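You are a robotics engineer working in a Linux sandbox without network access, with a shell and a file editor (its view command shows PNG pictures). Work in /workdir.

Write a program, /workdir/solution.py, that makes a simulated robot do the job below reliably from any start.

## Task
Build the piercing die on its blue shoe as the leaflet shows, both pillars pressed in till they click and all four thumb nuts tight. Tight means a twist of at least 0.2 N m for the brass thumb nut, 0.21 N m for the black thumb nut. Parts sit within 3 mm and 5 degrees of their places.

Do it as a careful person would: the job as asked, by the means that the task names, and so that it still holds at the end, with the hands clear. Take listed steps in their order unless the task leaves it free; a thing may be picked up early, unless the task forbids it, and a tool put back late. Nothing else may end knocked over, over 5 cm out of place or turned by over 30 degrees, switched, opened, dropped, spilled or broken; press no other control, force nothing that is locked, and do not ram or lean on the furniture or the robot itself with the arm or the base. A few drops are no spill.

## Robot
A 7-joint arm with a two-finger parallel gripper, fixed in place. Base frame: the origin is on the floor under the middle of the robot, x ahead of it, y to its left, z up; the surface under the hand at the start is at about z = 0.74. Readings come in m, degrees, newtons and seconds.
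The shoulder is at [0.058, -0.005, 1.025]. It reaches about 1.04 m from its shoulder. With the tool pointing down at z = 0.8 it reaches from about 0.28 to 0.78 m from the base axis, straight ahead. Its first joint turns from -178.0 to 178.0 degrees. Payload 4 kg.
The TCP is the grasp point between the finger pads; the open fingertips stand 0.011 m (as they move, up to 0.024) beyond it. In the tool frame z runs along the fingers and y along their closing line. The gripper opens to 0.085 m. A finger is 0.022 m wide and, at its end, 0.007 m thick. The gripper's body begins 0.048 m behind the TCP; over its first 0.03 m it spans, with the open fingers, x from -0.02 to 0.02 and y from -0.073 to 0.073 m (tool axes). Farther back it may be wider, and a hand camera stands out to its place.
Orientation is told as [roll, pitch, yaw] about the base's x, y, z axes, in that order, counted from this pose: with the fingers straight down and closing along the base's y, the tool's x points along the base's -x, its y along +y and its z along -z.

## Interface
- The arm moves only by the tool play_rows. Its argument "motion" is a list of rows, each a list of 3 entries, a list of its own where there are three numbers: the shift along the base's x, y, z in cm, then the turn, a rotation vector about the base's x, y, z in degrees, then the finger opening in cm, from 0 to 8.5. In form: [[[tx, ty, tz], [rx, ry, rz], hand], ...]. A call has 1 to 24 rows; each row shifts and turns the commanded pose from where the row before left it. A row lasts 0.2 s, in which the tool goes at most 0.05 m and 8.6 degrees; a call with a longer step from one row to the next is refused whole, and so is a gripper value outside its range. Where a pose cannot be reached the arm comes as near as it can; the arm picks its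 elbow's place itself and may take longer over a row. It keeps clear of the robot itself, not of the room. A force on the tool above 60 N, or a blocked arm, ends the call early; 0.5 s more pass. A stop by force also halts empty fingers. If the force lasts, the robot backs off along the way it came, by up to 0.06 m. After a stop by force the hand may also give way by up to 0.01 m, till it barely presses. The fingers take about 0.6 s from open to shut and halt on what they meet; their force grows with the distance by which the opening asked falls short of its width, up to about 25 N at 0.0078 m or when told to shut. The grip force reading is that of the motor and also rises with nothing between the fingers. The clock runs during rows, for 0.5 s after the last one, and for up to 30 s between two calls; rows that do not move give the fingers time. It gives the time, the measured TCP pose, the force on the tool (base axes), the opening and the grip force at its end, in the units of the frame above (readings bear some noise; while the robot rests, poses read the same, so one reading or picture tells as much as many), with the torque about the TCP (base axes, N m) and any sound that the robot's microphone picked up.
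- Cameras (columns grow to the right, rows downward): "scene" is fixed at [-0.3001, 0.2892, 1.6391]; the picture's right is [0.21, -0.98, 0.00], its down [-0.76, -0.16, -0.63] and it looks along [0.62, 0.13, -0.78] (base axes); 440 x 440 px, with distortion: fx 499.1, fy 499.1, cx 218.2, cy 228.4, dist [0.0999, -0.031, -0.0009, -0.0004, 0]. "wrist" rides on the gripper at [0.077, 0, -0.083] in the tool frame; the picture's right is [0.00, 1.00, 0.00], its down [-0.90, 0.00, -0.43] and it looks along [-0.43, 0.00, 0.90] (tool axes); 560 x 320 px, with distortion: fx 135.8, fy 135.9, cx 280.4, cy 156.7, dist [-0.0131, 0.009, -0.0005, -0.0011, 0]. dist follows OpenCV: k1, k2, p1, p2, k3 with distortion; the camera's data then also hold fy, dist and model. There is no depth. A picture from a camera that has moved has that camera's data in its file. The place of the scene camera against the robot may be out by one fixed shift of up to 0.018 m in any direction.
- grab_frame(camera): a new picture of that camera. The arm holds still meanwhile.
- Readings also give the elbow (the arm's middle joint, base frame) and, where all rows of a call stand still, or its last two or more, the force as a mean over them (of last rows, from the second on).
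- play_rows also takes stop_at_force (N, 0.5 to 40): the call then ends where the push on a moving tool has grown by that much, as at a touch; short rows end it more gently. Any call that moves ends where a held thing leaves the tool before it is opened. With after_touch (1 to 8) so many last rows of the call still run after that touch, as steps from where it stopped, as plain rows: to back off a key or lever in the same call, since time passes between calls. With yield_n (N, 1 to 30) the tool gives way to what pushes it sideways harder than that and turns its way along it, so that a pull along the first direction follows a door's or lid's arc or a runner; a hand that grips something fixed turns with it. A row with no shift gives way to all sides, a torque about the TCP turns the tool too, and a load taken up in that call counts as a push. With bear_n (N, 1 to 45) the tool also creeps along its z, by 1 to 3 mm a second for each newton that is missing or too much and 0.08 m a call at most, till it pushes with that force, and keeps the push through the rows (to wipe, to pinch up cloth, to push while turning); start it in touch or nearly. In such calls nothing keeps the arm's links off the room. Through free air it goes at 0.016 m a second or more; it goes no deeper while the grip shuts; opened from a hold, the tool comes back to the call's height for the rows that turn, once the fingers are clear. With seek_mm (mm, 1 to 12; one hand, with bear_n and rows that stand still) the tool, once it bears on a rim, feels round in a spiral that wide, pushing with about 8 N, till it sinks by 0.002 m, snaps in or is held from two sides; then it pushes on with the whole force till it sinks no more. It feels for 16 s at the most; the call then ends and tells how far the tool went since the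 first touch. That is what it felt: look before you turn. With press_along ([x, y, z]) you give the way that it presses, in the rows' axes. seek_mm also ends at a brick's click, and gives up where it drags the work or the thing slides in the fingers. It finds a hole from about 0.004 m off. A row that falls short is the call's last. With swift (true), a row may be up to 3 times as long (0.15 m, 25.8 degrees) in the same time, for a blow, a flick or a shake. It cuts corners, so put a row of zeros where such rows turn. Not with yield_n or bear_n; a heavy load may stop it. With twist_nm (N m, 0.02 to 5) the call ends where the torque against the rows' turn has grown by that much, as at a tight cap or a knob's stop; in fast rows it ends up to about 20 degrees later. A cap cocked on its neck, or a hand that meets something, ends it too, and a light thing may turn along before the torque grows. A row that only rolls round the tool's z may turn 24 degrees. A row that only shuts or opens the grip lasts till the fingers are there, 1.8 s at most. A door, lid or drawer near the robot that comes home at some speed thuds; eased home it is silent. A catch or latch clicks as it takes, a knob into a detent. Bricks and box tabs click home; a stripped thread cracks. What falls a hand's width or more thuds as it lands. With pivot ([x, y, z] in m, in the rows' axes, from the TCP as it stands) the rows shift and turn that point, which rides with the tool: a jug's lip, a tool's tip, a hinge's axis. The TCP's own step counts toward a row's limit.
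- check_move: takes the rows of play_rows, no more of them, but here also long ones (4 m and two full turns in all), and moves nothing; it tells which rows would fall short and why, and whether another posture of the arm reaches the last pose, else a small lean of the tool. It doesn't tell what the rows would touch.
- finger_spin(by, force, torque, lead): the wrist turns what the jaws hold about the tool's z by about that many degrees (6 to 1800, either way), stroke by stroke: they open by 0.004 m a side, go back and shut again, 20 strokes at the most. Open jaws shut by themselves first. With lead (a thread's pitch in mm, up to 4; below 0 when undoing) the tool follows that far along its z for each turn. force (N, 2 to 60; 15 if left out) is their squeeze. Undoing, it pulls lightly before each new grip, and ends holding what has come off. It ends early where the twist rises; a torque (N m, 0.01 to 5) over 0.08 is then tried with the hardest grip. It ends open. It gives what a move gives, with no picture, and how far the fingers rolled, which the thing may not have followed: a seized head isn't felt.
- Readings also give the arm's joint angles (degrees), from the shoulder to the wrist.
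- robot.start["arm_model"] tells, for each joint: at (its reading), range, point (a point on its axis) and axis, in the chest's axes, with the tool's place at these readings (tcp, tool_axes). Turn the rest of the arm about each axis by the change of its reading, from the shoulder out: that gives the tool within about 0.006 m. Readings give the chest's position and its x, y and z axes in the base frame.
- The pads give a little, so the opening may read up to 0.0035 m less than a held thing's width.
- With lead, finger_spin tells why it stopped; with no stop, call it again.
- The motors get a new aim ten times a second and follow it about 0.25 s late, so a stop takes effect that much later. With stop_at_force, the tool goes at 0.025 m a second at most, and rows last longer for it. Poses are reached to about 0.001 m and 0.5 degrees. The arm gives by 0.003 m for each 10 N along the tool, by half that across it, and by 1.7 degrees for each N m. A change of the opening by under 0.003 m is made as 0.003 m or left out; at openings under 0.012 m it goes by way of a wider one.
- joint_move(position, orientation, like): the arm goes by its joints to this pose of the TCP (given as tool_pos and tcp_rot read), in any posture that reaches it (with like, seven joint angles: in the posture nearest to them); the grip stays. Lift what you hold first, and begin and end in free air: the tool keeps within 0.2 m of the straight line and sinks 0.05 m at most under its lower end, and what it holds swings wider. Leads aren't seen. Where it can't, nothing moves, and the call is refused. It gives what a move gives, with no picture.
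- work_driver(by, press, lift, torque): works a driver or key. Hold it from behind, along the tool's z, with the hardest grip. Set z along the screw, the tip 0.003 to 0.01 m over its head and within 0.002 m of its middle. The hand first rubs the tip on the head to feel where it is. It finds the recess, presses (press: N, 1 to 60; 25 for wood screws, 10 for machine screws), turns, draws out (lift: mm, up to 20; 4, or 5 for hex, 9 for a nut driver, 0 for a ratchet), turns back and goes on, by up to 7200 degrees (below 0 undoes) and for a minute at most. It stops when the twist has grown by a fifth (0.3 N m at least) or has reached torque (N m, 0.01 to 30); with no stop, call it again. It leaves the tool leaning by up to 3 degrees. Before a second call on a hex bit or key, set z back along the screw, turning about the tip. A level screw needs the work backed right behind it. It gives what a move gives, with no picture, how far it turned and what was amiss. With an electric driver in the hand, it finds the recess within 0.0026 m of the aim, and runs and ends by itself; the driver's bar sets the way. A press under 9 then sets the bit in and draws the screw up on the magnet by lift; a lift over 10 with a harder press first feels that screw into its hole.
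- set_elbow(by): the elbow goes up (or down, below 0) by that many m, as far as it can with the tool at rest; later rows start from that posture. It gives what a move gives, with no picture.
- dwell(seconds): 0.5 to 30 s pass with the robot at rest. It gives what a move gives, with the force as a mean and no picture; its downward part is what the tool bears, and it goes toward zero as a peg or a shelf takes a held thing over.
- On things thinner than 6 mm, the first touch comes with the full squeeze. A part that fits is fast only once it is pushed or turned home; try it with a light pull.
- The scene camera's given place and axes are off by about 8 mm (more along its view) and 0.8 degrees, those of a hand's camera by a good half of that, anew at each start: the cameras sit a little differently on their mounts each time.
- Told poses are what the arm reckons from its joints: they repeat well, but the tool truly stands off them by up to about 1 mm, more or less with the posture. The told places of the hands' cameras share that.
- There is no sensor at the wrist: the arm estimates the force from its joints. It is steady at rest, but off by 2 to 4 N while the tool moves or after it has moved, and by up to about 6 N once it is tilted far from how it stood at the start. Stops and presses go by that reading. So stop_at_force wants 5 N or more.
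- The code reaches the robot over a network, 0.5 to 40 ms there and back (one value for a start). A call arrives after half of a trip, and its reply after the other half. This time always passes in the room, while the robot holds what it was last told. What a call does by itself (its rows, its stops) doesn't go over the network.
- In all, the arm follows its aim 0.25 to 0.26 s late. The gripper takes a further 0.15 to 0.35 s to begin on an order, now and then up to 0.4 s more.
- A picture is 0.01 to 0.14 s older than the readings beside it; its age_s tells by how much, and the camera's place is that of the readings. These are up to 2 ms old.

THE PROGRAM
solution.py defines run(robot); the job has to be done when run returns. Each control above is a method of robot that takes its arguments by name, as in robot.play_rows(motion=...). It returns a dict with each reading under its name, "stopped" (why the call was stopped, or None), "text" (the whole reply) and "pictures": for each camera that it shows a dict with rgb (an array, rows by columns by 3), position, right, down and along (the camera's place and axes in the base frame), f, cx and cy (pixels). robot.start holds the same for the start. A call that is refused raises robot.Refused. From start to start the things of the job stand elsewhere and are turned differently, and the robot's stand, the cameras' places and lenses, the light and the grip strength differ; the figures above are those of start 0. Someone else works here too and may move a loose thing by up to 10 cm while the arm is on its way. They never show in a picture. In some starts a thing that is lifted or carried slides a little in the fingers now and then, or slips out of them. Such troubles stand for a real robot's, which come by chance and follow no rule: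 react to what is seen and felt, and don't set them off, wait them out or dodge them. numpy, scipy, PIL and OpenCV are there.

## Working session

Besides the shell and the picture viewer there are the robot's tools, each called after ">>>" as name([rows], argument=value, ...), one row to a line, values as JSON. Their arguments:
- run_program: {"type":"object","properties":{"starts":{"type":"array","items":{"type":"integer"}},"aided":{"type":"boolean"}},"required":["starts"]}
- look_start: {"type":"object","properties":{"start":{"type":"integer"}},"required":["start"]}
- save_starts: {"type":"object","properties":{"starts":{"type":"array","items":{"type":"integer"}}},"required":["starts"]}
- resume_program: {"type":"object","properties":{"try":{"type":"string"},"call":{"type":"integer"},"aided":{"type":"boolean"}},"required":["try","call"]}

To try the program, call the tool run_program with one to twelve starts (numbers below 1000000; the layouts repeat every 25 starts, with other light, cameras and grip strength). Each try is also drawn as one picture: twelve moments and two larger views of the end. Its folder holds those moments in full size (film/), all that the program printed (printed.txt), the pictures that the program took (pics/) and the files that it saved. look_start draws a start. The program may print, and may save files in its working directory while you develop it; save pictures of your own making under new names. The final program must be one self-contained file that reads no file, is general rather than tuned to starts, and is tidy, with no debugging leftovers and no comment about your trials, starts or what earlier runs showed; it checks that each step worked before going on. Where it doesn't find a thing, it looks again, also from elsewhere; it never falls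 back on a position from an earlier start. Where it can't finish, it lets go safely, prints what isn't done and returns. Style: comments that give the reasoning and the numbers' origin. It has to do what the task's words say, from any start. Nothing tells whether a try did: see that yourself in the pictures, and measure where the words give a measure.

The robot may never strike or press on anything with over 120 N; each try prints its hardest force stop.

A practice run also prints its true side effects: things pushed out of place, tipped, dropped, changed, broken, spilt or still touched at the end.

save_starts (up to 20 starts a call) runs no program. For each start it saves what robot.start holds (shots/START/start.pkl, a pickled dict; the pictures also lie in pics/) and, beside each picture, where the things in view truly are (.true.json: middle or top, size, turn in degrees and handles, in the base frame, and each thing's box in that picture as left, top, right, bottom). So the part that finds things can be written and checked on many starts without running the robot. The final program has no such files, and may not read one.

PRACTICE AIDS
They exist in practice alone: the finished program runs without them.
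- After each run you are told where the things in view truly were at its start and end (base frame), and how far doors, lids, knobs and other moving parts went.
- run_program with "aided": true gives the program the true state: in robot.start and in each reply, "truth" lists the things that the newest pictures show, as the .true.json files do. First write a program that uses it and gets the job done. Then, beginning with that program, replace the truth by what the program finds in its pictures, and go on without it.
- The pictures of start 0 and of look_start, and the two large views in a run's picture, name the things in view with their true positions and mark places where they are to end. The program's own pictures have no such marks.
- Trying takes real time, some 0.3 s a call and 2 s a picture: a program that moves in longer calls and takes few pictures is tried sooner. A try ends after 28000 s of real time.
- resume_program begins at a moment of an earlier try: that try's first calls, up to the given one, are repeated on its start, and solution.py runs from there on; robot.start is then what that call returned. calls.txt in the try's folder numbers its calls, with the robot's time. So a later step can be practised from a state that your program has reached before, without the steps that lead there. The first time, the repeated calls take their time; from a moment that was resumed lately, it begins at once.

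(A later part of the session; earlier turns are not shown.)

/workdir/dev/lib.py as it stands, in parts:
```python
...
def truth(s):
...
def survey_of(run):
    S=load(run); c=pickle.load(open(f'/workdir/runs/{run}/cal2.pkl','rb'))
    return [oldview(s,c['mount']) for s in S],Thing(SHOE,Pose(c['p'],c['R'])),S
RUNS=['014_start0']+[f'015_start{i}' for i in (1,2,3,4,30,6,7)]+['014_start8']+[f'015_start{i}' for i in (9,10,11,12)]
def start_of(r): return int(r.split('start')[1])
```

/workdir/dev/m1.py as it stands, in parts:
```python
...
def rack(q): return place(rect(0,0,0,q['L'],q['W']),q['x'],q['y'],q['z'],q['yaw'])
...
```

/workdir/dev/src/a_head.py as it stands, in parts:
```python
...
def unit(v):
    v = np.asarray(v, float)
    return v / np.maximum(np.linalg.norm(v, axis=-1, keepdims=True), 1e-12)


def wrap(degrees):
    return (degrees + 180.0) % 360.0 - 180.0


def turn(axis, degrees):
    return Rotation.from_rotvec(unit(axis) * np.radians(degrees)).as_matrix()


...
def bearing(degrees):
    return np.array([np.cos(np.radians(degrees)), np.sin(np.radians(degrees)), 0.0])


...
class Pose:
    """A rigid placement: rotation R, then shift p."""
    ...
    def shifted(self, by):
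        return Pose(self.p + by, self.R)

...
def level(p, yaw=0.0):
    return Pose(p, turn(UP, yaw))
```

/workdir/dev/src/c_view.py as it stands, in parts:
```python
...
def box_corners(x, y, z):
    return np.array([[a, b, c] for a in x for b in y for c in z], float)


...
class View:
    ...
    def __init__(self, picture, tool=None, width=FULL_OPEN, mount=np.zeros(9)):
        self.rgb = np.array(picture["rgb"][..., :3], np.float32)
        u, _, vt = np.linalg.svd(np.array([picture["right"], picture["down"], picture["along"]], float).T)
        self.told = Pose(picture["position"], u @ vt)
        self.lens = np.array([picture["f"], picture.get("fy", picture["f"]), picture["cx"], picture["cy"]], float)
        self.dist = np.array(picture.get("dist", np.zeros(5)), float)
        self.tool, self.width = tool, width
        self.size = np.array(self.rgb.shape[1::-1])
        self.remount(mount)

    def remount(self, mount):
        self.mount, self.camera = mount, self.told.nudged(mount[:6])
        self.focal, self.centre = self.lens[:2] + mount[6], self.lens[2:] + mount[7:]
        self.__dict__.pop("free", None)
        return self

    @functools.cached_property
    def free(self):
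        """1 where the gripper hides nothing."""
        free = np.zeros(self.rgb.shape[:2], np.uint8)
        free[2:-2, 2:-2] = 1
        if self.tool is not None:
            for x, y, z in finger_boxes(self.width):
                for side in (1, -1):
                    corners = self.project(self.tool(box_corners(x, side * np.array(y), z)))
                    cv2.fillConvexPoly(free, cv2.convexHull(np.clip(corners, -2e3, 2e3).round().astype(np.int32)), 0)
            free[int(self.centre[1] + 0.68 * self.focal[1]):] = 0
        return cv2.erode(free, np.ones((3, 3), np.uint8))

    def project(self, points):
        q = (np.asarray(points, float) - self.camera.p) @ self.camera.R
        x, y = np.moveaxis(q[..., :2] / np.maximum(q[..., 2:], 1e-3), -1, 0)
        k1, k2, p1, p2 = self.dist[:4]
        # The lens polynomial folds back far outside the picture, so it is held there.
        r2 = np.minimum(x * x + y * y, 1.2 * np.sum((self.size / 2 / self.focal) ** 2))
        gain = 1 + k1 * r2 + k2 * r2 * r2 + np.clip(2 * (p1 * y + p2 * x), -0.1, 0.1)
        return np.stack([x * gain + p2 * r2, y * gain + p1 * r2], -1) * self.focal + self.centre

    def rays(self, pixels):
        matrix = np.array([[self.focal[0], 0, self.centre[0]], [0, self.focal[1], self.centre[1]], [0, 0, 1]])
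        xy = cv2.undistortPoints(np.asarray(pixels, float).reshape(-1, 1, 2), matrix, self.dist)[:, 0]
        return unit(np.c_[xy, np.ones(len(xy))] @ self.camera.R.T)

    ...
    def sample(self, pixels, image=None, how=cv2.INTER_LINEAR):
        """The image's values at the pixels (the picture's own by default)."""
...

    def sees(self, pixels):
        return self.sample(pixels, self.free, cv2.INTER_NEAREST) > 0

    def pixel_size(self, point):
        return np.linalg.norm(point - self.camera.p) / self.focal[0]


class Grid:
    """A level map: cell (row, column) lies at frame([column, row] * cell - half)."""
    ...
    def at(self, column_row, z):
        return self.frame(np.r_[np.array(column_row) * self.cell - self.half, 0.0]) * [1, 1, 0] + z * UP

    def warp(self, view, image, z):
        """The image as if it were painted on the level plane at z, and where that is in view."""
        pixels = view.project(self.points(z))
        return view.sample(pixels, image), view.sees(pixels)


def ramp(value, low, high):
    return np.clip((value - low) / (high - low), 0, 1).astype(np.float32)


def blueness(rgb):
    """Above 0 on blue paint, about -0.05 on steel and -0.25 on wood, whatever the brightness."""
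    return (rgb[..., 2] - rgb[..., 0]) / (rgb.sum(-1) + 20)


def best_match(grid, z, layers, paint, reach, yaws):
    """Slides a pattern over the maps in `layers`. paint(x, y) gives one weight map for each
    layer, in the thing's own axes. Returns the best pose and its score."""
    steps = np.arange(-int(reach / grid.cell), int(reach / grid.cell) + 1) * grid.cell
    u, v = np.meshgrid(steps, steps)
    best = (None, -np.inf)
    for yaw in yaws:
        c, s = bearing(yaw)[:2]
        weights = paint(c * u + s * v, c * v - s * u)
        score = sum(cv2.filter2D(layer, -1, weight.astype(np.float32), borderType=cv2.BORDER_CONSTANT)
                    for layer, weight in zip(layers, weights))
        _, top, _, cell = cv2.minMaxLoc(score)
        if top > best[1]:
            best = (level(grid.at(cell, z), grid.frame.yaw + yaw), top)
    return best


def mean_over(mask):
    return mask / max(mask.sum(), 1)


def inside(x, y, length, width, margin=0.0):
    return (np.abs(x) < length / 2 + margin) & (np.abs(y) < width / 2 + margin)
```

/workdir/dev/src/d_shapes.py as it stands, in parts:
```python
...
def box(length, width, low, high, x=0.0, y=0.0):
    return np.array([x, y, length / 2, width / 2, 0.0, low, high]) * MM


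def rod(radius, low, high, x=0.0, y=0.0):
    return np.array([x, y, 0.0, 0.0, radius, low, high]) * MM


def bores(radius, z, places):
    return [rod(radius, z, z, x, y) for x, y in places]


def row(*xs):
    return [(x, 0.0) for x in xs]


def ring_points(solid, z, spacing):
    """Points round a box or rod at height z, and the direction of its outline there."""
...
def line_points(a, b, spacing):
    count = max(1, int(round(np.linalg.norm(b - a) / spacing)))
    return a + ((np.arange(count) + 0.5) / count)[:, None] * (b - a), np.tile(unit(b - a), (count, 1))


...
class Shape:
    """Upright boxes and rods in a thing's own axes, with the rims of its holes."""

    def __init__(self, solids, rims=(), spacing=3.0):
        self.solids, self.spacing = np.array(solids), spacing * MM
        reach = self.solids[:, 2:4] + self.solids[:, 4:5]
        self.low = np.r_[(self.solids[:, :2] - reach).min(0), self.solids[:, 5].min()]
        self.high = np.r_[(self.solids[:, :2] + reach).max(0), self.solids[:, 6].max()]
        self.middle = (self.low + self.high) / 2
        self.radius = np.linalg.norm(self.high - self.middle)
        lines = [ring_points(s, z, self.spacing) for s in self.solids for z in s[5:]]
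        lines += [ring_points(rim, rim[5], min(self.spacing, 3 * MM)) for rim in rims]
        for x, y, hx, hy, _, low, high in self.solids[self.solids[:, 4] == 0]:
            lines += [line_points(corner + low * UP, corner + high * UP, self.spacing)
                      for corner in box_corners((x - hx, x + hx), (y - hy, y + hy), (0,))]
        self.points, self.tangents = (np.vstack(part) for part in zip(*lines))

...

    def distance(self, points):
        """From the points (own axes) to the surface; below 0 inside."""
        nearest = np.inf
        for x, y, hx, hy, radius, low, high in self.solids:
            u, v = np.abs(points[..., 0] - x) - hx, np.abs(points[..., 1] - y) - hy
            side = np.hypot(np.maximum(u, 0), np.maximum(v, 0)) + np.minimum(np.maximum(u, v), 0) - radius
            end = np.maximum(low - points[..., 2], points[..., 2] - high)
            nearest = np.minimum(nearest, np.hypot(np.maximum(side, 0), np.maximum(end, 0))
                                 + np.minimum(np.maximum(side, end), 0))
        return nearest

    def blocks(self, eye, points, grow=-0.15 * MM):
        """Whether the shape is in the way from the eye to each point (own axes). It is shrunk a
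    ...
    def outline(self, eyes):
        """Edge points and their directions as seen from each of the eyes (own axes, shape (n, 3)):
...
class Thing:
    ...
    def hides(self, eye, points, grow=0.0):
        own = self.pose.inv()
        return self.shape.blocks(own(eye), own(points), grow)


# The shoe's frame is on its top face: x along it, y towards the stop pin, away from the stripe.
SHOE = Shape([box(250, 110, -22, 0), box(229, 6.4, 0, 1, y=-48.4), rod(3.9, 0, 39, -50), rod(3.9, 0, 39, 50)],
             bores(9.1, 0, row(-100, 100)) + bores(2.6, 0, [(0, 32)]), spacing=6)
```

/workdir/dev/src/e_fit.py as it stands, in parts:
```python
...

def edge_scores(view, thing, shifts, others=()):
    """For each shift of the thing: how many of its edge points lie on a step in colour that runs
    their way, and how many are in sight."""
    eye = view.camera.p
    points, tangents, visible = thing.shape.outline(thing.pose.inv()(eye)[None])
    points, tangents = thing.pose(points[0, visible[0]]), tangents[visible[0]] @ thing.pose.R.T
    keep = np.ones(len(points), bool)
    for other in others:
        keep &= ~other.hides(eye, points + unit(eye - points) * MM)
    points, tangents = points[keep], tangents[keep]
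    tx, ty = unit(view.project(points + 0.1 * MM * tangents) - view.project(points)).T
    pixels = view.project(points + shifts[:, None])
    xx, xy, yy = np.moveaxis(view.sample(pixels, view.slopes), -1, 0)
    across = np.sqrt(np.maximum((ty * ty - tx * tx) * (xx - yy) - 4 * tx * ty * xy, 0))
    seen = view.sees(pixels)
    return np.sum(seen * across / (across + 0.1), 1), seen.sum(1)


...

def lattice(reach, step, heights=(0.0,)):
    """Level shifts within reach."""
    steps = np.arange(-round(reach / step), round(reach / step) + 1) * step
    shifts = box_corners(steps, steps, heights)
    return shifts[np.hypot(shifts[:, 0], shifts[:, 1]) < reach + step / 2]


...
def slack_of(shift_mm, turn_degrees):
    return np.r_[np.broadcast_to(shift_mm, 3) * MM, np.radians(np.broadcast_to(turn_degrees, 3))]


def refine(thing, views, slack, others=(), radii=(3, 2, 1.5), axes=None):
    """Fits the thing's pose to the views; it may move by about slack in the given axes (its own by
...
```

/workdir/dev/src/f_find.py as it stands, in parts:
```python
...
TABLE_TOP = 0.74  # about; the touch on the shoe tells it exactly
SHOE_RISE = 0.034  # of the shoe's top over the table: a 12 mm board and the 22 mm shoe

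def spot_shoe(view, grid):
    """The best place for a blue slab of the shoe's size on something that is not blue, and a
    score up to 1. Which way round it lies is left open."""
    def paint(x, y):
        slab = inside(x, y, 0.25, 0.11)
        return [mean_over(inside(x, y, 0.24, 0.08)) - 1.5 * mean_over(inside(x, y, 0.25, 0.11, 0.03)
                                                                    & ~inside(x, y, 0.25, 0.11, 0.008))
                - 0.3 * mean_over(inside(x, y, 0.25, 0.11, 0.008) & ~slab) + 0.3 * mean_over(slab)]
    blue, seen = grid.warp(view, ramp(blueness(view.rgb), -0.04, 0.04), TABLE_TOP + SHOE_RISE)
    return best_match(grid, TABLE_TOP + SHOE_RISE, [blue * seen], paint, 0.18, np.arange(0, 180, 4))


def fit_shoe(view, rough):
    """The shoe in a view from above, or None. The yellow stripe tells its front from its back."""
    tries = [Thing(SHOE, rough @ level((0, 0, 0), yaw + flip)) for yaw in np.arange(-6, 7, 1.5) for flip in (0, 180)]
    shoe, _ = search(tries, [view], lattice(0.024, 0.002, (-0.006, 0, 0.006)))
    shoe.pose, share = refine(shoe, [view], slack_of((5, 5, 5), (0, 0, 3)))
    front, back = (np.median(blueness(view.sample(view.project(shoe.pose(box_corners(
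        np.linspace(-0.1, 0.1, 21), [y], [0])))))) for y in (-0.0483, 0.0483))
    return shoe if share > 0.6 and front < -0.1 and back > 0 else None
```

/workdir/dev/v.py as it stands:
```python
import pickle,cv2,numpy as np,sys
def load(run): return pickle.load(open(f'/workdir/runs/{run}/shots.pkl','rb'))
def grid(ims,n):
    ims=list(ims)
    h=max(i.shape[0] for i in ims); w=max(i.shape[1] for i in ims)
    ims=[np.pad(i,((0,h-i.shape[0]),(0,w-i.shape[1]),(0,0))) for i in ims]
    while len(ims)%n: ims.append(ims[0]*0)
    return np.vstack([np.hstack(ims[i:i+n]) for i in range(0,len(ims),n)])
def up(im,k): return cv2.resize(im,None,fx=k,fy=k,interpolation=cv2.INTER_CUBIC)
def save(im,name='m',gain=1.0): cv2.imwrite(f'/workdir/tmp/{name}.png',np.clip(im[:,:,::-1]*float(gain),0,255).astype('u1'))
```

View /workdir/tmp/m.png

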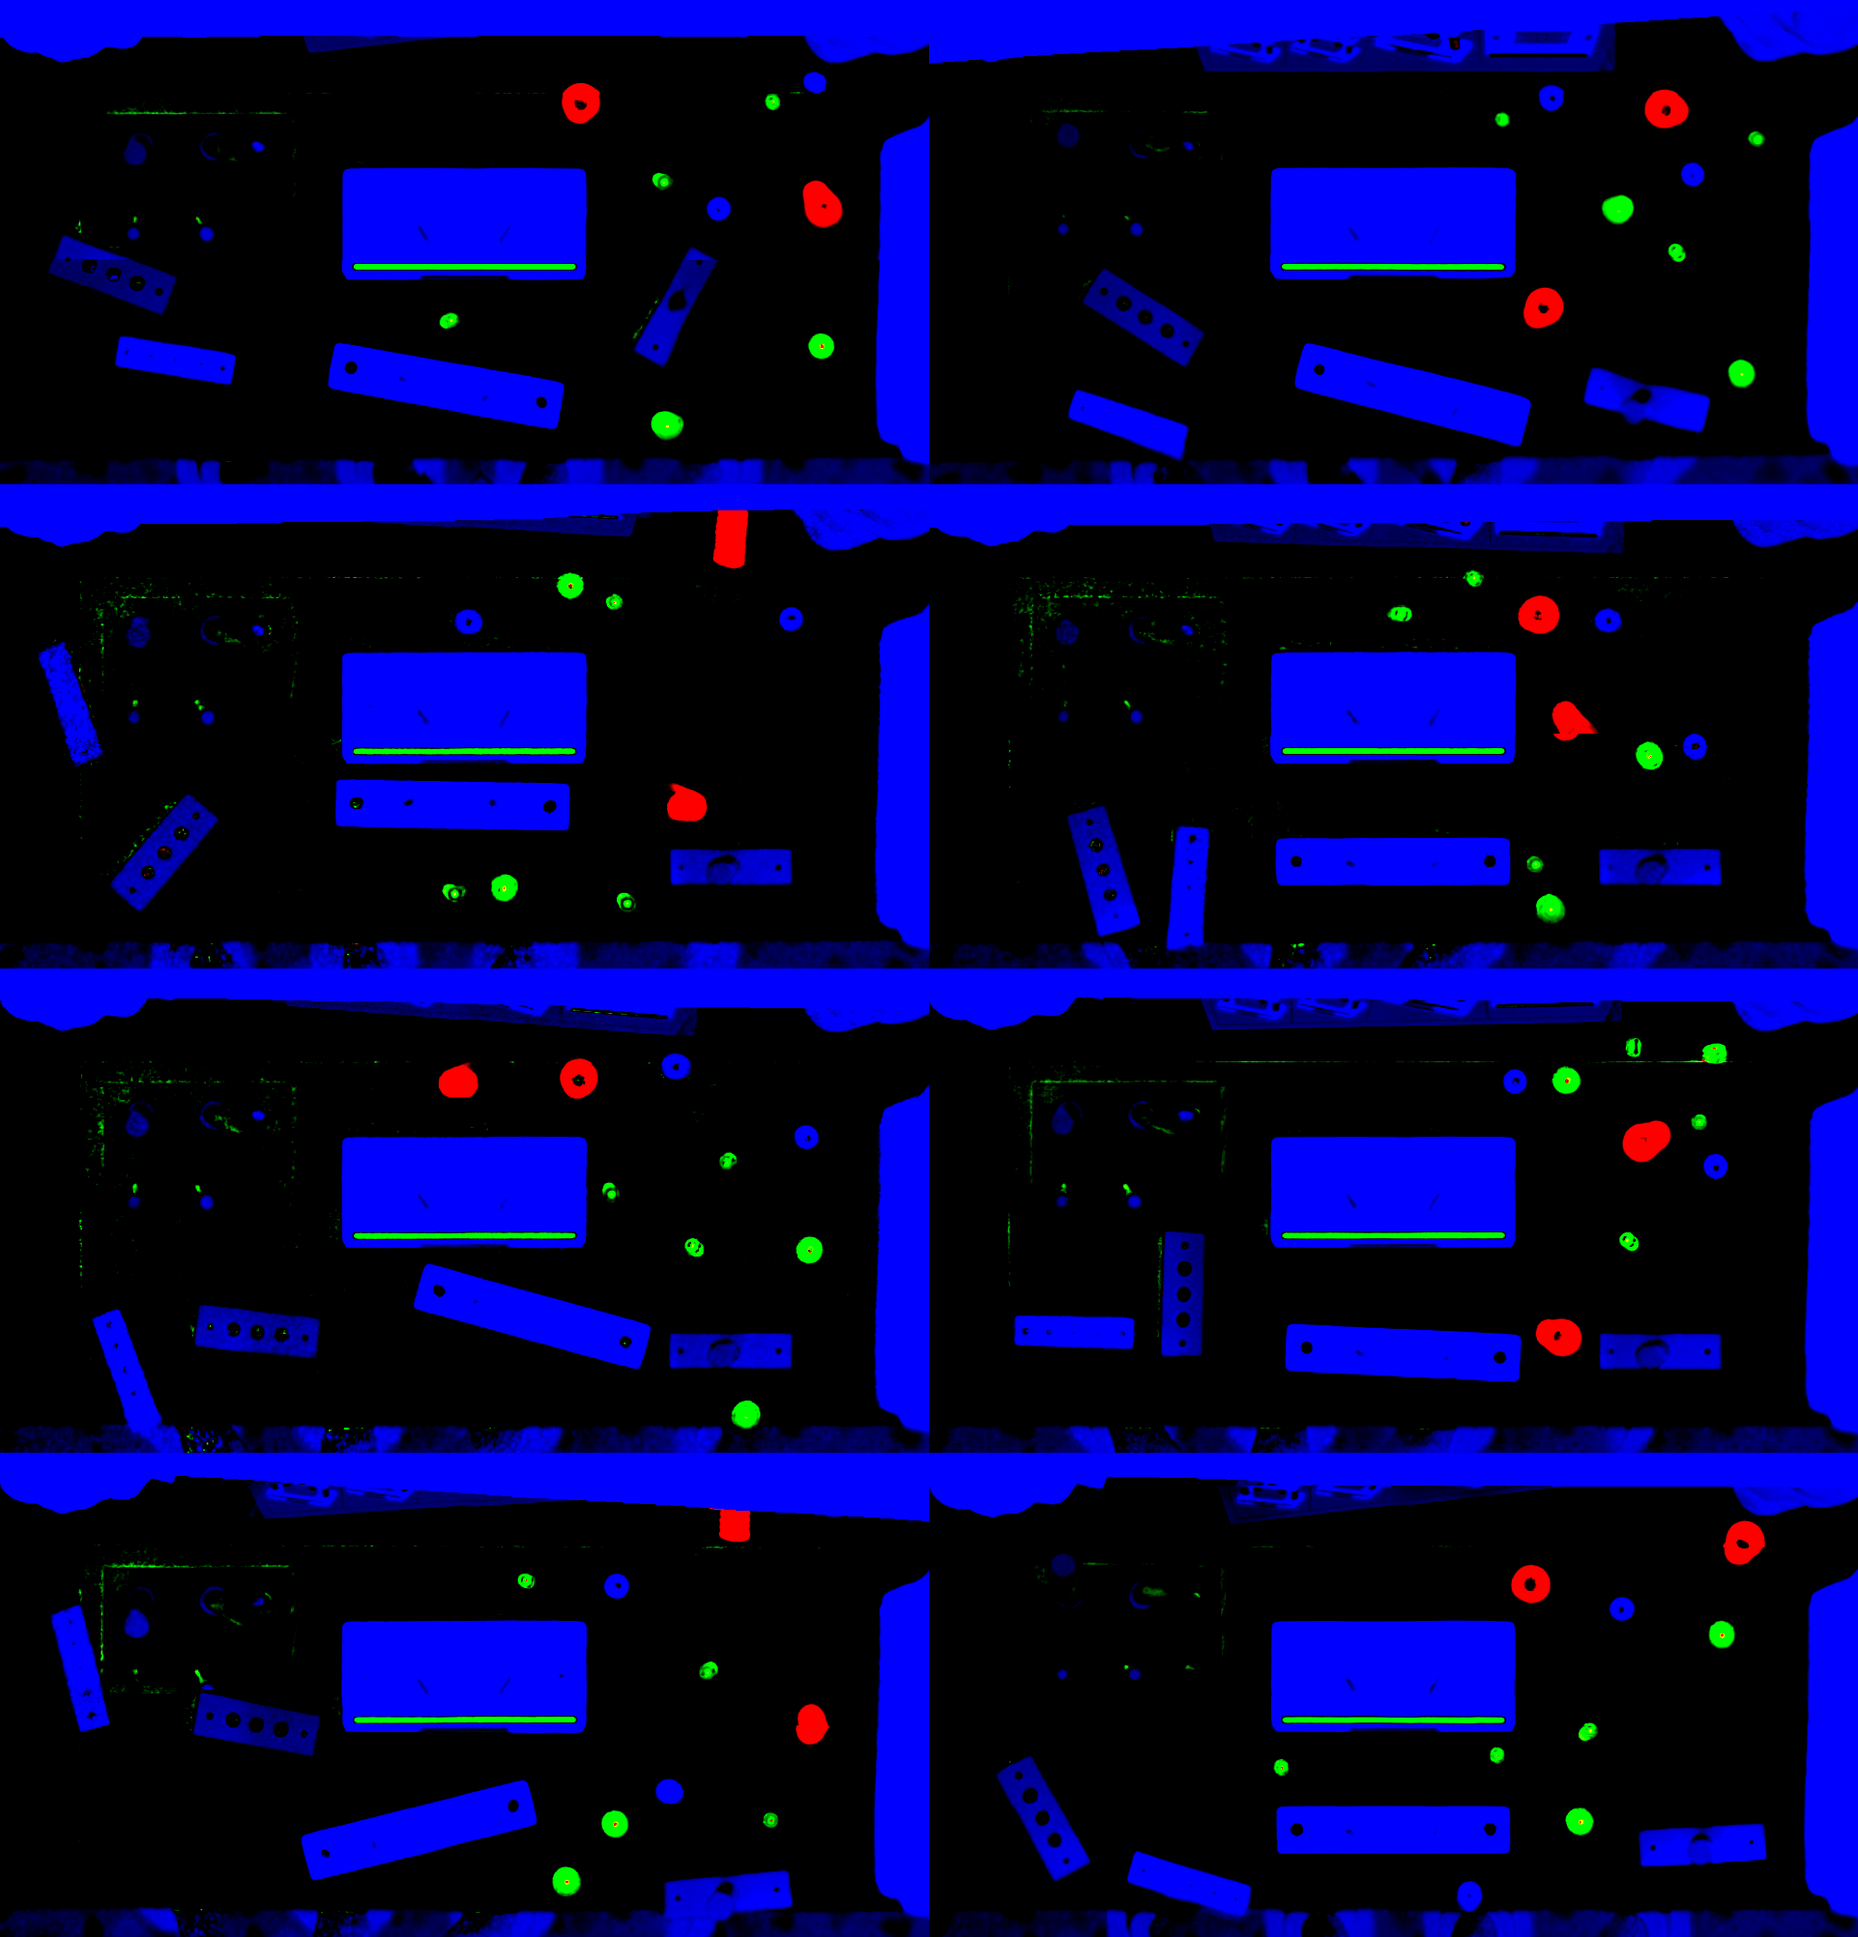

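```bash
cd /workdir/dev && python3 - <<'EOF'
p='/workdir/dev/src/d_shapes.py'; s=open(p).read()
s=s[:s.index("# The shoe's frame is")]
s=s.replace('''    """Upright boxes and rods in a thing's own axes, with the rims of its holes."""

    def __init__(self, solids, rims=(), spacing=3.0):
        self.solids, self.spacing = np.array(solids), spacing * MM
''','''    """Upright boxes and rods in a thing's own axes, with the rims of its holes."""

    def __init__(self, name, colour, solids, rims=(), spacing=3.0):
        self.name, self.colour = name, colour
        self.solids, self.spacing = np.array(solids), spacing * MM
        self.round = bool(self.solids[:, 4].all())
''')
s=s.replace('''        self.radius = np.linalg.norm(self.high - self.middle)
''','''        self.size = self.high - self.low
        self.radius = np.linalg.norm(self.size) / 2
''')
s=s.replace('''    def distance(self, points):
        """From the points (own axes)''','''    @functools.cached_property
    def corners(self):
        """The points that it can rest on."""
        return np.vstack([ring_points(solid, z, 4 * MM)[0] for solid in self.solids for z in solid[5:]])

    def distance(self, points):
        """From the points (own axes)''')
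s+='''# The shoe's frame is on its top face: x along it, y towards the stop pin, away from the stripe.
SHOE = Shape("shoe", "blue", [box(250, 110, -22, 0), box(229, 6.4, 0, 1, y=-48.4),
                              rod(3.9, 0, 39, -50), rod(3.9, 0, 39, 50)],
             bores(9.1, 0, row(-100, 100)) + bores(2.6, 0, [(0, 32)]), spacing=6)
BOARD = Shape("board", None, [box(790, 360, -12, 0)], spacing=15)
TABLE = Shape("table", None, [box(3000, 3000, -50, 0)], spacing=500)
RACK = Shape("rack", "rack", [box(194, 130, -30, 0)], spacing=6)

# A part's frame is on the face that it will sit on, with z up.
PIN = Shape("stop pin", "grey", [rod(7, 0, 22), rod(2.5, -16, 0)])
BLOCK = Shape("die block", "grey", [box(128, 44, 0, 16)],
              bores(3.7, 16, row(-50, 50)) + bores(7.7, 16, row(-26, 0, 26)), spacing=5)
BUTTON = Shape("die button", "brass", [rod(7.8, 0, 16)], bores(3.2, 16, row(0)) + bores(3.2, 0, row(0)))
STRIPPER = Shape("stripper plate", "grey", [box(128, 36, 0, 13)],
                 bores(3.7, 13, row(-50, 50)) + bores(3.2, 13, row(-26, 0, 26)), spacing=5)
BRASS_NUT = Shape("brass thumb nut", "brass", [rod(12.8, 5, 14), rod(8, 0, 5)],
                  bores(3.5, 14, row(0)) + bores(3.5, 0, row(0)))
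PILLAR = Shape("guide pillar", "grey", [rod(9.2, 5, 105), rod(15, 0, 5), rod(9, -18, 0)], spacing=4)
SPRING = Shape("die spring", "red", [rod(15.5, 0, 55)], bores(10.2, 55, row(0)) + bores(10.2, 0, row(0)), spacing=4)
HOLDER = Shape("punch holder", "blue", [box(240, 46, 0, 18), rod(3.9, 18, 46, -50), rod(3.9, 18, 46, 50)],
               bores(9.4, 18, row(-100, 100)) + bores(2.7, 18, row(-26, 0, 26)), spacing=6)
PUNCH = Shape("piercing punch", "grey", [rod(6.5, 0, 9), rod(2.5, -57, 0)])
SHANK = Shape("shank plate", "grey", [box(128, 36, 0, 20.5), rod(12, 20.5, 55)],
              bores(3.7, 20.5, row(-50, 50)), spacing=5)
BLACK_NUT = Shape("black thumb nut", "grey", [rod(14.8, 5, 14), rod(9, 0, 5)],
                  bores(3.5, 14, row(0)) + bores(3.5, 0, row(0)))
'''
open(p,'w').write(s)

p='/workdir/dev/src/c_view.py'; s=open(p).read()
s=s.replace('''    def sees(self, pixels):''','''    @functools.cached_property
    def tint(self):
        """log(red / green) and log(green / blue): the same in light and shade."""
        logs = np.log(cv2.GaussianBlur(self.rgb, (0, 0), 0.7) + 8)
        return logs[..., :2] - logs[..., 1:]

    def colours(self, wood):
        """Tells the materials apart by their tint against that of the board, which takes out the
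        camera's colour cast. The two logs differ from the board's by about: table -0.06 -0.11,
        rack 0.07 0.03, steel -0.18 -0.3, black -0.21 -0.39, blue -0.4 -0.57, brass 0 0.3, red 0.7 -0.2."""
        red, yellow = np.moveaxis(self.tint - wood, -1, 0)
        pale = -(red + yellow)
        blue = ramp(pale, 0.72, 0.85)
        self.layers = {"red": ramp(red, 0.25, 0.45), "brass": ramp(yellow - 0.5 * red, 0.08, 0.22), "blue": blue,
                       "grey": ramp(pale, 0.28, 0.4) * (1 - blue), "board": ramp(-pale, -0.12, -0.06),
                       "rack": ramp(red, 0.02, 0.06) * ramp(-red, -0.3, -0.2)}
        return self

    def sees(self, pixels):''')
old=s[s.index("def best_match"):s.index("def mean_over")]
new='''def best_matches(grid, z, layer, paint, reach, yaws, count=1):
    """Slides a pattern over a map. paint(x, y) gives its weights in the thing's own axes, out to
    reach. Returns the poses and scores of the best matches that lie apart from each other."""
    steps = np.arange(-int(reach / grid.cell), int(reach / grid.cell) + 1) * grid.cell
    u, v = np.meshgrid(steps, steps)
    scores = np.array([cv2.filter2D(layer, -1, paint(c * u + s * v, c * v - s * u).astype(np.float32),
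                                    borderType=cv2.BORDER_CONSTANT) for c, s, _ in map(bearing, yaws)])
    best, matches = scores.max(0), []
    for _ in range(count):
        _, score, _, cell = cv2.minMaxLoc(best)
        matches.append((level(grid.at(cell, z), grid.frame.yaw + yaws[scores[:, cell[1], cell[0]].argmax()]), score))
        cv2.circle(best, cell, int(np.clip(0.5 * reach, 0.012, 0.03) / grid.cell), -1.0, -1)
    return matches


'''
s=s.replace(old,new)
s=s.replace('''        return view.sample(pixels, image), view.sees(pixels)
''','''        return view.sample(pixels, image), view.sees(pixels)

    def fuse(self, views, images, z):
        """One map from several views; each place comes from those that see it most from above."""
        total, weights = 0.0, 1e-20
        for view, image in zip(views, images):
            values, seen = self.warp(view, image, z)
            weight = seen * unit(view.camera.p - self.points(z))[..., 2] ** 16
            total, weights = total + values * weight, weights + weight
        return (total / weights).astype(np.float32)
''')
open(p,'w').write(s)

p='/workdir/dev/src/e_fit.py'; s=open(p).read()
old=s[s.index("def edge_scores"):s.index("def lattice")]
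new='''def evidence(view, thing, shifts, others):
    """For each shift of the thing, sums and counts over its edge points in sight: how well they lie
    on steps in colour that run their way, and how much of its colour is just inside and just
    outside of its outline."""
    eye, own = view.camera.p, thing.pose.inv()(view.camera.p)
    points, tangents, visible = thing.shape.outline(own[None])
    points, tangents = points[0, visible[0]], tangents[visible[0]]
    keep = np.ones(len(points), bool)
    for other in others:
        keep &= ~other.hides(eye, thing.pose(points + unit(own - points) * 2 * MM))
    points, tangents = points[keep], tangents[keep]
    tx, ty = unit(view.project(thing.pose(points + 0.1 * MM * tangents)) - view.project(thing.pose(points))).T
    pixels = view.project(thing.pose(points) + shifts[:, None])
    xx, xy, yy = np.moveaxis(view.sample(pixels, view.slopes), -1, 0)
    across = np.sqrt(np.maximum((ty * ty - tx * tx) * (xx - yy) - 4 * tx * ty * xy, 0))
    seen = view.sees(pixels)
    sums = [(np.sum(seen * across / (across + 0.1), 1), seen.sum(1))]
    if thing.shape.colour not in view.layers:
        return np.array(sums + [np.zeros_like(sums[0])] * 2)
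    aside = unit(np.cross(tangents, own - points)) * 1.5 * view.pixel_size(thing.middle)
    beside = np.stack([points + aside, points - aside])
    covered = thing.shape.blocks(own, own + 3 * (beside - own), 0.0)
    on_outline = covered[0] != covered[1]
    for side in (covered & on_outline, ~covered & on_outline):
        values = view.sample(view.project(thing.pose(beside[side]) + shifts[:, None]), view.layers[thing.shape.colour])
        weights = seen[:, np.nonzero(side)[1]]
        sums.append((np.sum(values * weights, 1), weights.sum(1)))
    return np.array(sums)


def search(things, views, shifts, others=(), ground=None):
    """The best of the things (poses of one shape), each tried with all the shifts, and its score:
    about 0.6 for a thing that is there, under 0.3 for none. With a ground, they rest on it."""
    best = (None, -1.0)
    for thing in things:
        moves = shifts if ground is None else ground.rest(thing, shifts)
        # What is hidden is worked out once, in the middle of the shifts.
        central = moves[np.linalg.norm(shifts, axis=1).argmin()]
        thing = Thing(thing.shape, thing.pose.shifted(central))
        sums, counts = np.sum([evidence(view, thing, moves - central, others) for view in views], 0).swapaxes(0, 1)
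        edge, within, without = sums / (counts + 0.1 * counts.max(1, keepdims=True) + 3)
        scores = 0.7 * edge + 0.3 * (within - without) if counts[1].any() else edge
        if scores.max() > best[1]:
            best = (Thing(thing.shape, thing.pose.shifted(moves[scores.argmax()] - central)), scores.max())
    return best


'''
s=s.replace(old,new); open(p,'w').write(s)
p='/workdir/dev/src/c_view.py'; s=open(p).read()
s=s.replace("        self.tool, self.width = tool, width\n","        self.tool, self.width, self.layers = tool, width, {}\n"); open(p,'w').write(s)

p='/workdir/dev/src/f_find.py'; s=open(p).read()
old=s[s.index("def spot_shoe"):s.index("def fit_shoe")]
new='''def spot_shoe(view, grid, count=1):
    """The best places for a blue slab of the shoe's size on something that is not blue, with
    scores up to 1.3. Which way round it lies is left open."""
    def paint(x, y):
        slab, near, far = (inside(x, y, 0.25, 0.11, margin) for margin in (0, 0.008, 0.03))
        return (mean_over(inside(x, y, 0.24, 0.08)) + 0.3 * mean_over(slab)
                - 0.3 * mean_over(near & ~slab) - 1.5 * mean_over(far & ~near))
    blue, seen = grid.warp(view, ramp(blueness(view.rgb), -0.04, 0.04), TABLE_TOP + SHOE_RISE)
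    return best_matches(grid, TABLE_TOP + SHOE_RISE, blue * seen, paint, 0.18, np.arange(0, 180, 4), count)


'''
s=s.replace(old,new)
s+='''

def tint_of_wood(shoe, views):
    """The tint of the board, from a band round the shoe."""
    grid = Grid(shoe.pose, (0.17, 0.09), 0.003)
    band = ~inside(*np.moveaxis(grid.local, -1, 0), 0.25, 0.11, 0.01)
    return np.median([grid.fuse(views, [view.tint[..., i] for view in views], shoe.pose.p[2] - 0.022)[band]
                      for i in range(2)], 1)


class Ground:
    """A map of the heights that things can rest on."""

    def __init__(self, frame, table_top, things):
        self.grid = Grid(frame, (0.7, 0.5), MM)
        self.heights = np.full(self.grid.local.shape[:2], table_top, np.float32)
        solids = [(thing.pose.p[2] + solid[6], thing, solid) for thing in things for solid in thing.shape.solids]
        for top, thing, solid in sorted(solids, key=lambda entry: entry[0]):
            x, y, hx, hy, radius = solid[:5]
            rim = ring_points(solid, 0, 2 * MM)[0] if radius else box_corners((x - hx, x + hx), (y - hy, y + hy), [0])
            cv2.fillConvexPoly(self.heights, cv2.convexHull(self.cells(thing.pose(rim)).astype(np.int32)), float(top))

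    def cells(self, points):
        local = (points - self.grid.frame.p) @ self.grid.frame.R[:, :2]
        return np.clip(np.round((local + self.grid.half) / MM), 0, np.array(self.heights.shape[::-1]) - 1).astype(int)

    def under(self, points):
        cells = self.cells(points)
        return self.heights[cells[..., 1], cells[..., 0]]

    def rest(self, thing, shifts):
        """The shifts with the rise or fall that puts the thing on the ground."""
        points = thing.pose(thing.shape.corners) + shifts[:, None]
        return shifts + (self.under(points) - points[..., 2]).max(1)[:, None] * UP


def spot(shape, views, grid, z, count):
    """Places where a patch of the shape's colour and size stands out from its surroundings."""
    length, width = shape.size[:2]

    def paint(x, y):
        body, near, far = (np.hypot(x, y) < width / 2 + margin if shape.round else inside(x, y, length, width, margin)
                           for margin in (0, 0.003, 0.011))
        return mean_over(body) - 0.7 * mean_over(far & ~near)
    layer = grid.fuse(views, [view.layers[shape.colour] for view in views], z)
    yaws = [0] if shape.round else np.arange(0, 180, 4)
    matches = best_matches(grid, z, layer, paint, np.hypot(length, width) / 2 + 0.015, yaws, count)
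    return [pose for pose, score in matches if score > 0.2]


def best_views(views, point, count):
    """The nearest views that show the point."""
    showing = [view for view in views if view.sees(view.project(point))]
    return sorted(showing, key=lambda view: np.linalg.norm(view.camera.p - point))[:count]


def placed(shape, middle, R):
    return Thing(shape, Pose(middle - R @ shape.middle, R))


def leanings(tilts, step):
    """Rotations that lean the z axis by each of the tilts, in directions about step degrees apart."""
    return [turn(bearing(way), tilt) for tilt in tilts
            for way in np.linspace(0, 360, max(1, round(360 * np.sin(np.radians(tilt)) / step)), endpoint=False)]


def stances(shape, rough, tipped):
    """The ways a thing may lie at a rough place: flat on its foot or, if tipped, any other way."""
    if shape.round:
        same_ends = len(shape.solids) == 1
        turns = leanings(np.arange(15, 91 if same_ends else 181, 15), 18) if tipped else [np.eye(3)]
    else:
        # A plate can hang over the board's 12 mm edge by an end or by a side.
        leans = [(0, -9), (0, -5), (0, 5), (0, 9), (-18, 0), (18, 0)] if tipped else [(0, 0)]
        turns = [rough.R @ turn(UP, yaw) @ turn([0, 1, 0], pitch) @ turn([1, 0, 0], roll)
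                 for yaw in np.arange(-4.5, 5, 1.5) for roll, pitch in leans]
    return [placed(shape, rough.p, R) for R in turns]
'''
open(p,'w').write(s)
EOF
cat > t8.py <<'EOF'
from lib import *
for r in RUNS[:4]:
    V,shoe,S=survey_of(r); t=time.time(); V=V[5:]
    wood=tint_of_wood(shoe,V)
    for v in V: v.colours(wood)
    zb=shoe.pose.p[2]-0.022
    g=Grid(shoe.pose@level((0,-0.02,0)),(0.5,0.27),0.002)
    m=g.fuse(V,[v.layers['board'] for v in V],zb)>0.5
    n,lab,st,_=cv2.connectedComponentsWithStats(cv2.morphologyEx(m.astype('u1'),cv2.MORPH_OPEN,np.ones((5,5))))
    c,sz,an=cv2.minAreaRect(np.argwhere(lab==1+st[1:,4].argmax())[:,::-1].astype('f4')); 
    board=Thing(BOARD,level(g.at(c,zb),shoe.pose.yaw+wrap(4*an)/4))
    board.pose,sh=refine(board,V,slack_of((5,5,0),(0,0,1)),[shoe],radii=(4,2,1.5))
    print(r,wood.round(2),np.round(sz)*2,(shoe.pose.inv()(board.pose.p)*1000).round(1),round(sh,2))
    rough=spot(RACK,V,g,zb+0.03,1)[0]; rack,sc=search([Thing(RACK,rough@level((0,0,0),y)) for y in np.arange(-4.5,5,1.5)],best_views(V,rough.p,3),lattice(0.012,0.002))
    rack.pose,sh=refine(rack,best_views(V,rough.p,3),slack_of((3,3,3),(0,0,2))); print(' rack',(shoe.pose.inv()(rack.pose.p)*1000).round(1),round(rack.pose.yaw-shoe.pose.yaw,1),round(sc,2),round(sh,2))
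    G=Ground(shoe.pose,zb-0.012,[shoe,board,rack])
    for shape,n in ((BLOCK,1),(STRIPPER,1),(HOLDER,1),(SHANK,1),(SPRING,2),(BRASS_NUT,2),(BLACK_NUT,2),(BUTTON,3)):
        out=[]
        for rough in spot(shape,V,g,zb+min(shape.solids[0,6],0.03)*0.8,n+4):
            vs=best_views(V,rough.p,3)
            if not vs: continue
            th,sc=search(stances(shape,rough,False),vs,lattice(0.008 if shape is not SPRING else 0.016,0.001 if shape.round else 0.002),[shoe,rack],G)
            tr=min(truth(start_of(r)),key=lambda t:np.linalg.norm(t['centre']-th.middle)); d=np.linalg.norm(tr['centre']-th.middle)
            out.append(f"{sc:.2f}:{tr['name'].split()[0 if 'nut' in tr['name'] or 'plate' in tr['name'] else 1][:5] if d<0.02 else '-'}{'' if d>0.02 else round(d*1000)}")
        print('  ',shape.name,*out)
    print(time.time()-t)
EOF
python3 t8.py
```

```text
014_start0 [0.24 0.37] [812. 384.] [ -4.2 -45.1 -22. ] 0.36
 rack [-272.2   49.4    8.1] -0.2 0.46 0.55
   die block 0.58:block1 0.19:- 0.20:- 0.22:- 0.21:-
   stripper plate 0.62:strip1 0.48:block3 0.36:- 0.23:- 0.23:-
   punch holder 0.59:holde1 0.40:- 0.39:- 0.33:- 0.24:-
   shank plate 0.39:- 0.49:shank1 0.42:block19 0.20:- 0.21:-
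   die spring 0.71:sprin1 0.68:sprin1 0.70:sprin0 0.39:sprin8 0.35:sprin6 0.39:sprin5
   brass thumb nut 0.63:- 0.57:brass1 0.31:butto5 0.33:butto6 0.36:butto7 0.19:-
   black thumb nut 0.67:- 0.39:- 0.38:- 0.29:- 0.30:- 0.25:-
   die button 0.64:butto1 0.55:butto1 0.57:butto1 0.37:brass2 0.45:- 0.45:- 0.41:-
4.515045166015625
015_start1 [0.22 0.38] [806. 376.] [ -5.4 -44.7 -22. ] 0.38
 rack [-272.4   45.7    8.4] 0.0 0.4 0.38
   die block 0.60:block2 0.30:- 0.42:shank19 0.18:- 0.26:-
   stripper plate 0.52:strip2 0.38:- 0.42:- 0.39:- 0.44:-
   punch holder 0.55:holde1 0.35:- 0.35:- 0.32:- 0.25:-
   shank plate 0.53:shank1 0.33:- 0.38:- 0.41:block20 0.35:-
   die spring 0.67:sprin1 0.60:sprin1 0.49:sprin6 0.60:sprin1 0.66:sprin1 0.39:sprin5
   brass thumb nut 0.60:brass1 0.61:- 0.29:butto5 0.29:butto5 0.28:butto6 0.15:-
   black thumb nut 0.62:- 0.33:- 0.66:- 0.41:- 0.22:- 0.23:-
   die button 0.58:butto1 0.57:butto1 0.41:brass3 0.52:butto1 0.40:- 0.40:- 0.38:-
4.699847936630249
015_start2 [0.23 0.35] [806. 378.] [ -3.9 -45.1 -22. ] 0.36
 rack [-272.2   50.2    8.1] 0.0 0.44 0.59
   die block 0.62:block1 0.41:shank20 0.24:- 0.21:- 0.20:-
   stripper plate 0.47:- 0.43:strip4 0.24:- 0.43:block5 0.23:-
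   punch holder 0.63:holde0 0.43:- 0.42:- 0.30:- 0.24:-
   shank plate 0.65:shank1 0.22:- 0.26:- 0.36:block19 0.19:-
   die spring 0.70:sprin0 0.30:sprin19 0.29:sprin19 0.68:sprin0 0.46:sprin4 0.30:sprin19
   brass thumb nut 0.63:- 0.66:brass0 0.33:butto2 0.33:butto6 0.35:butto5 0.18:-
   black thumb nut 0.66:- 0.27:- 0.31:- 0.35:- 0.70:- 0.36:-
   die button 0.62:butto2 0.56:butto1 0.59:butto1 0.41:- 0.40:brass4 0.41:- 0.40:-
4.453029155731201
015_start3 [0.23 0.39] [806. 382.] [ -4.2 -44.8 -22. ] 0.39
 rack [-272.2   50.1    8.3] -0.0 0.43 0.52
   die block 0.42:shank20 0.64:block2 0.19:- 0.21:- 0.20:-
   stripper plate 0.46:- 0.58:strip1 0.38:block7 0.22:- 0.21:-
   punch holder 0.63:holde1 0.43:- 0.44:- 0.34:- 0.25:-
   shank plate 0.61:shank1 0.33:- 0.36:block19 0.35:- 0.24:-
   die spring 0.69:sprin1 0.64:sprin1 0.64:sprin1 0.68:sprin1 0.46:sprin7 0.42:sprin6
   brass thumb nut 0.65:- 0.65:brass1 0.36:butto6 0.30:butto6 0.28:butto4 0.38:brass6
   black thumb nut 0.69:- 0.62:- 0.27:- 0.25:- 0.41:- 0.27:-
   die button 0.56:butto2 0.61:butto1 0.44:brass3 0.47:butto1 0.38:- 0.43:brass2 0.38:-
4.497771978378296
```

```bash
cd /workdir/dev && cat > t9.py <<'EOF'
# each side of the board and the rack, in the shoe's frame
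from lib import *
for r in RUNS[:13:2]:
    V,shoe,S=survey_of(r); V=V[5:]; out=[]
    for z,(x0,x1,y0,y1) in ((-22,(-408,400,-230,140)),(8,(-372,-172,-18,115))):
        for a,b,n in (((x0,y0),(x0,y1),(1,0)),((x1,y0),(x1,y1),(1,0)),((x0,y0),(x1,y0),(0,1)),((x0,y1),(x1,y1),(0,1))):
            P,_=line_points(np.r_[a,z]*MM,np.r_[b,z]*MM,0.004); offs=np.arange(-12,12.1,0.5); acc=np.zeros(len(offs))
            for v in V:
                W=shoe.pose(P[None]+offs[:,None,None]*MM*np.r_[n,0]); px=v.project(W); g=v.sample(px,v.slopes); w=v.sees(px).all(0)*(unit(v.camera.p-W[24])[:,2]>0.8)
                acc+=(np.minimum(np.sqrt(g[...,0]+g[...,2]),0.15)*w).sum(1)
            out.append(float(np.dot(a,n)+offs[acc.argmax()]))
    print(r,out)
EOF
python3 t9.py
```

```text
014_start0 [-399.0, 400.0, -234.5, 135.0, -369.5, -175.0, -15.0, 110.5]
015_start2 [-399.0, 399.0, -234.5, 136.0, -369.5, -175.0, -9.5, 110.5]
015_start4 [-399.0, 399.5, -234.0, 133.5, -369.5, -175.0, -15.0, 109.5]
015_start6 [-398.5, 400.0, -234.0, 135.0, -369.0, -175.5, -14.5, 111.0]
014_start8 [-399.5, 400.5, -235.5, 135.0, -370.0, -174.5, -9.5, 110.0]
015_start10 [-399.0, 399.5, -234.5, 135.0, -370.0, -174.0, -14.0, 110.0]
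015_start12 [-399.0, 400.0, -235.5, 135.0, -370.0, -174.5, -29.5, 110.0]
```

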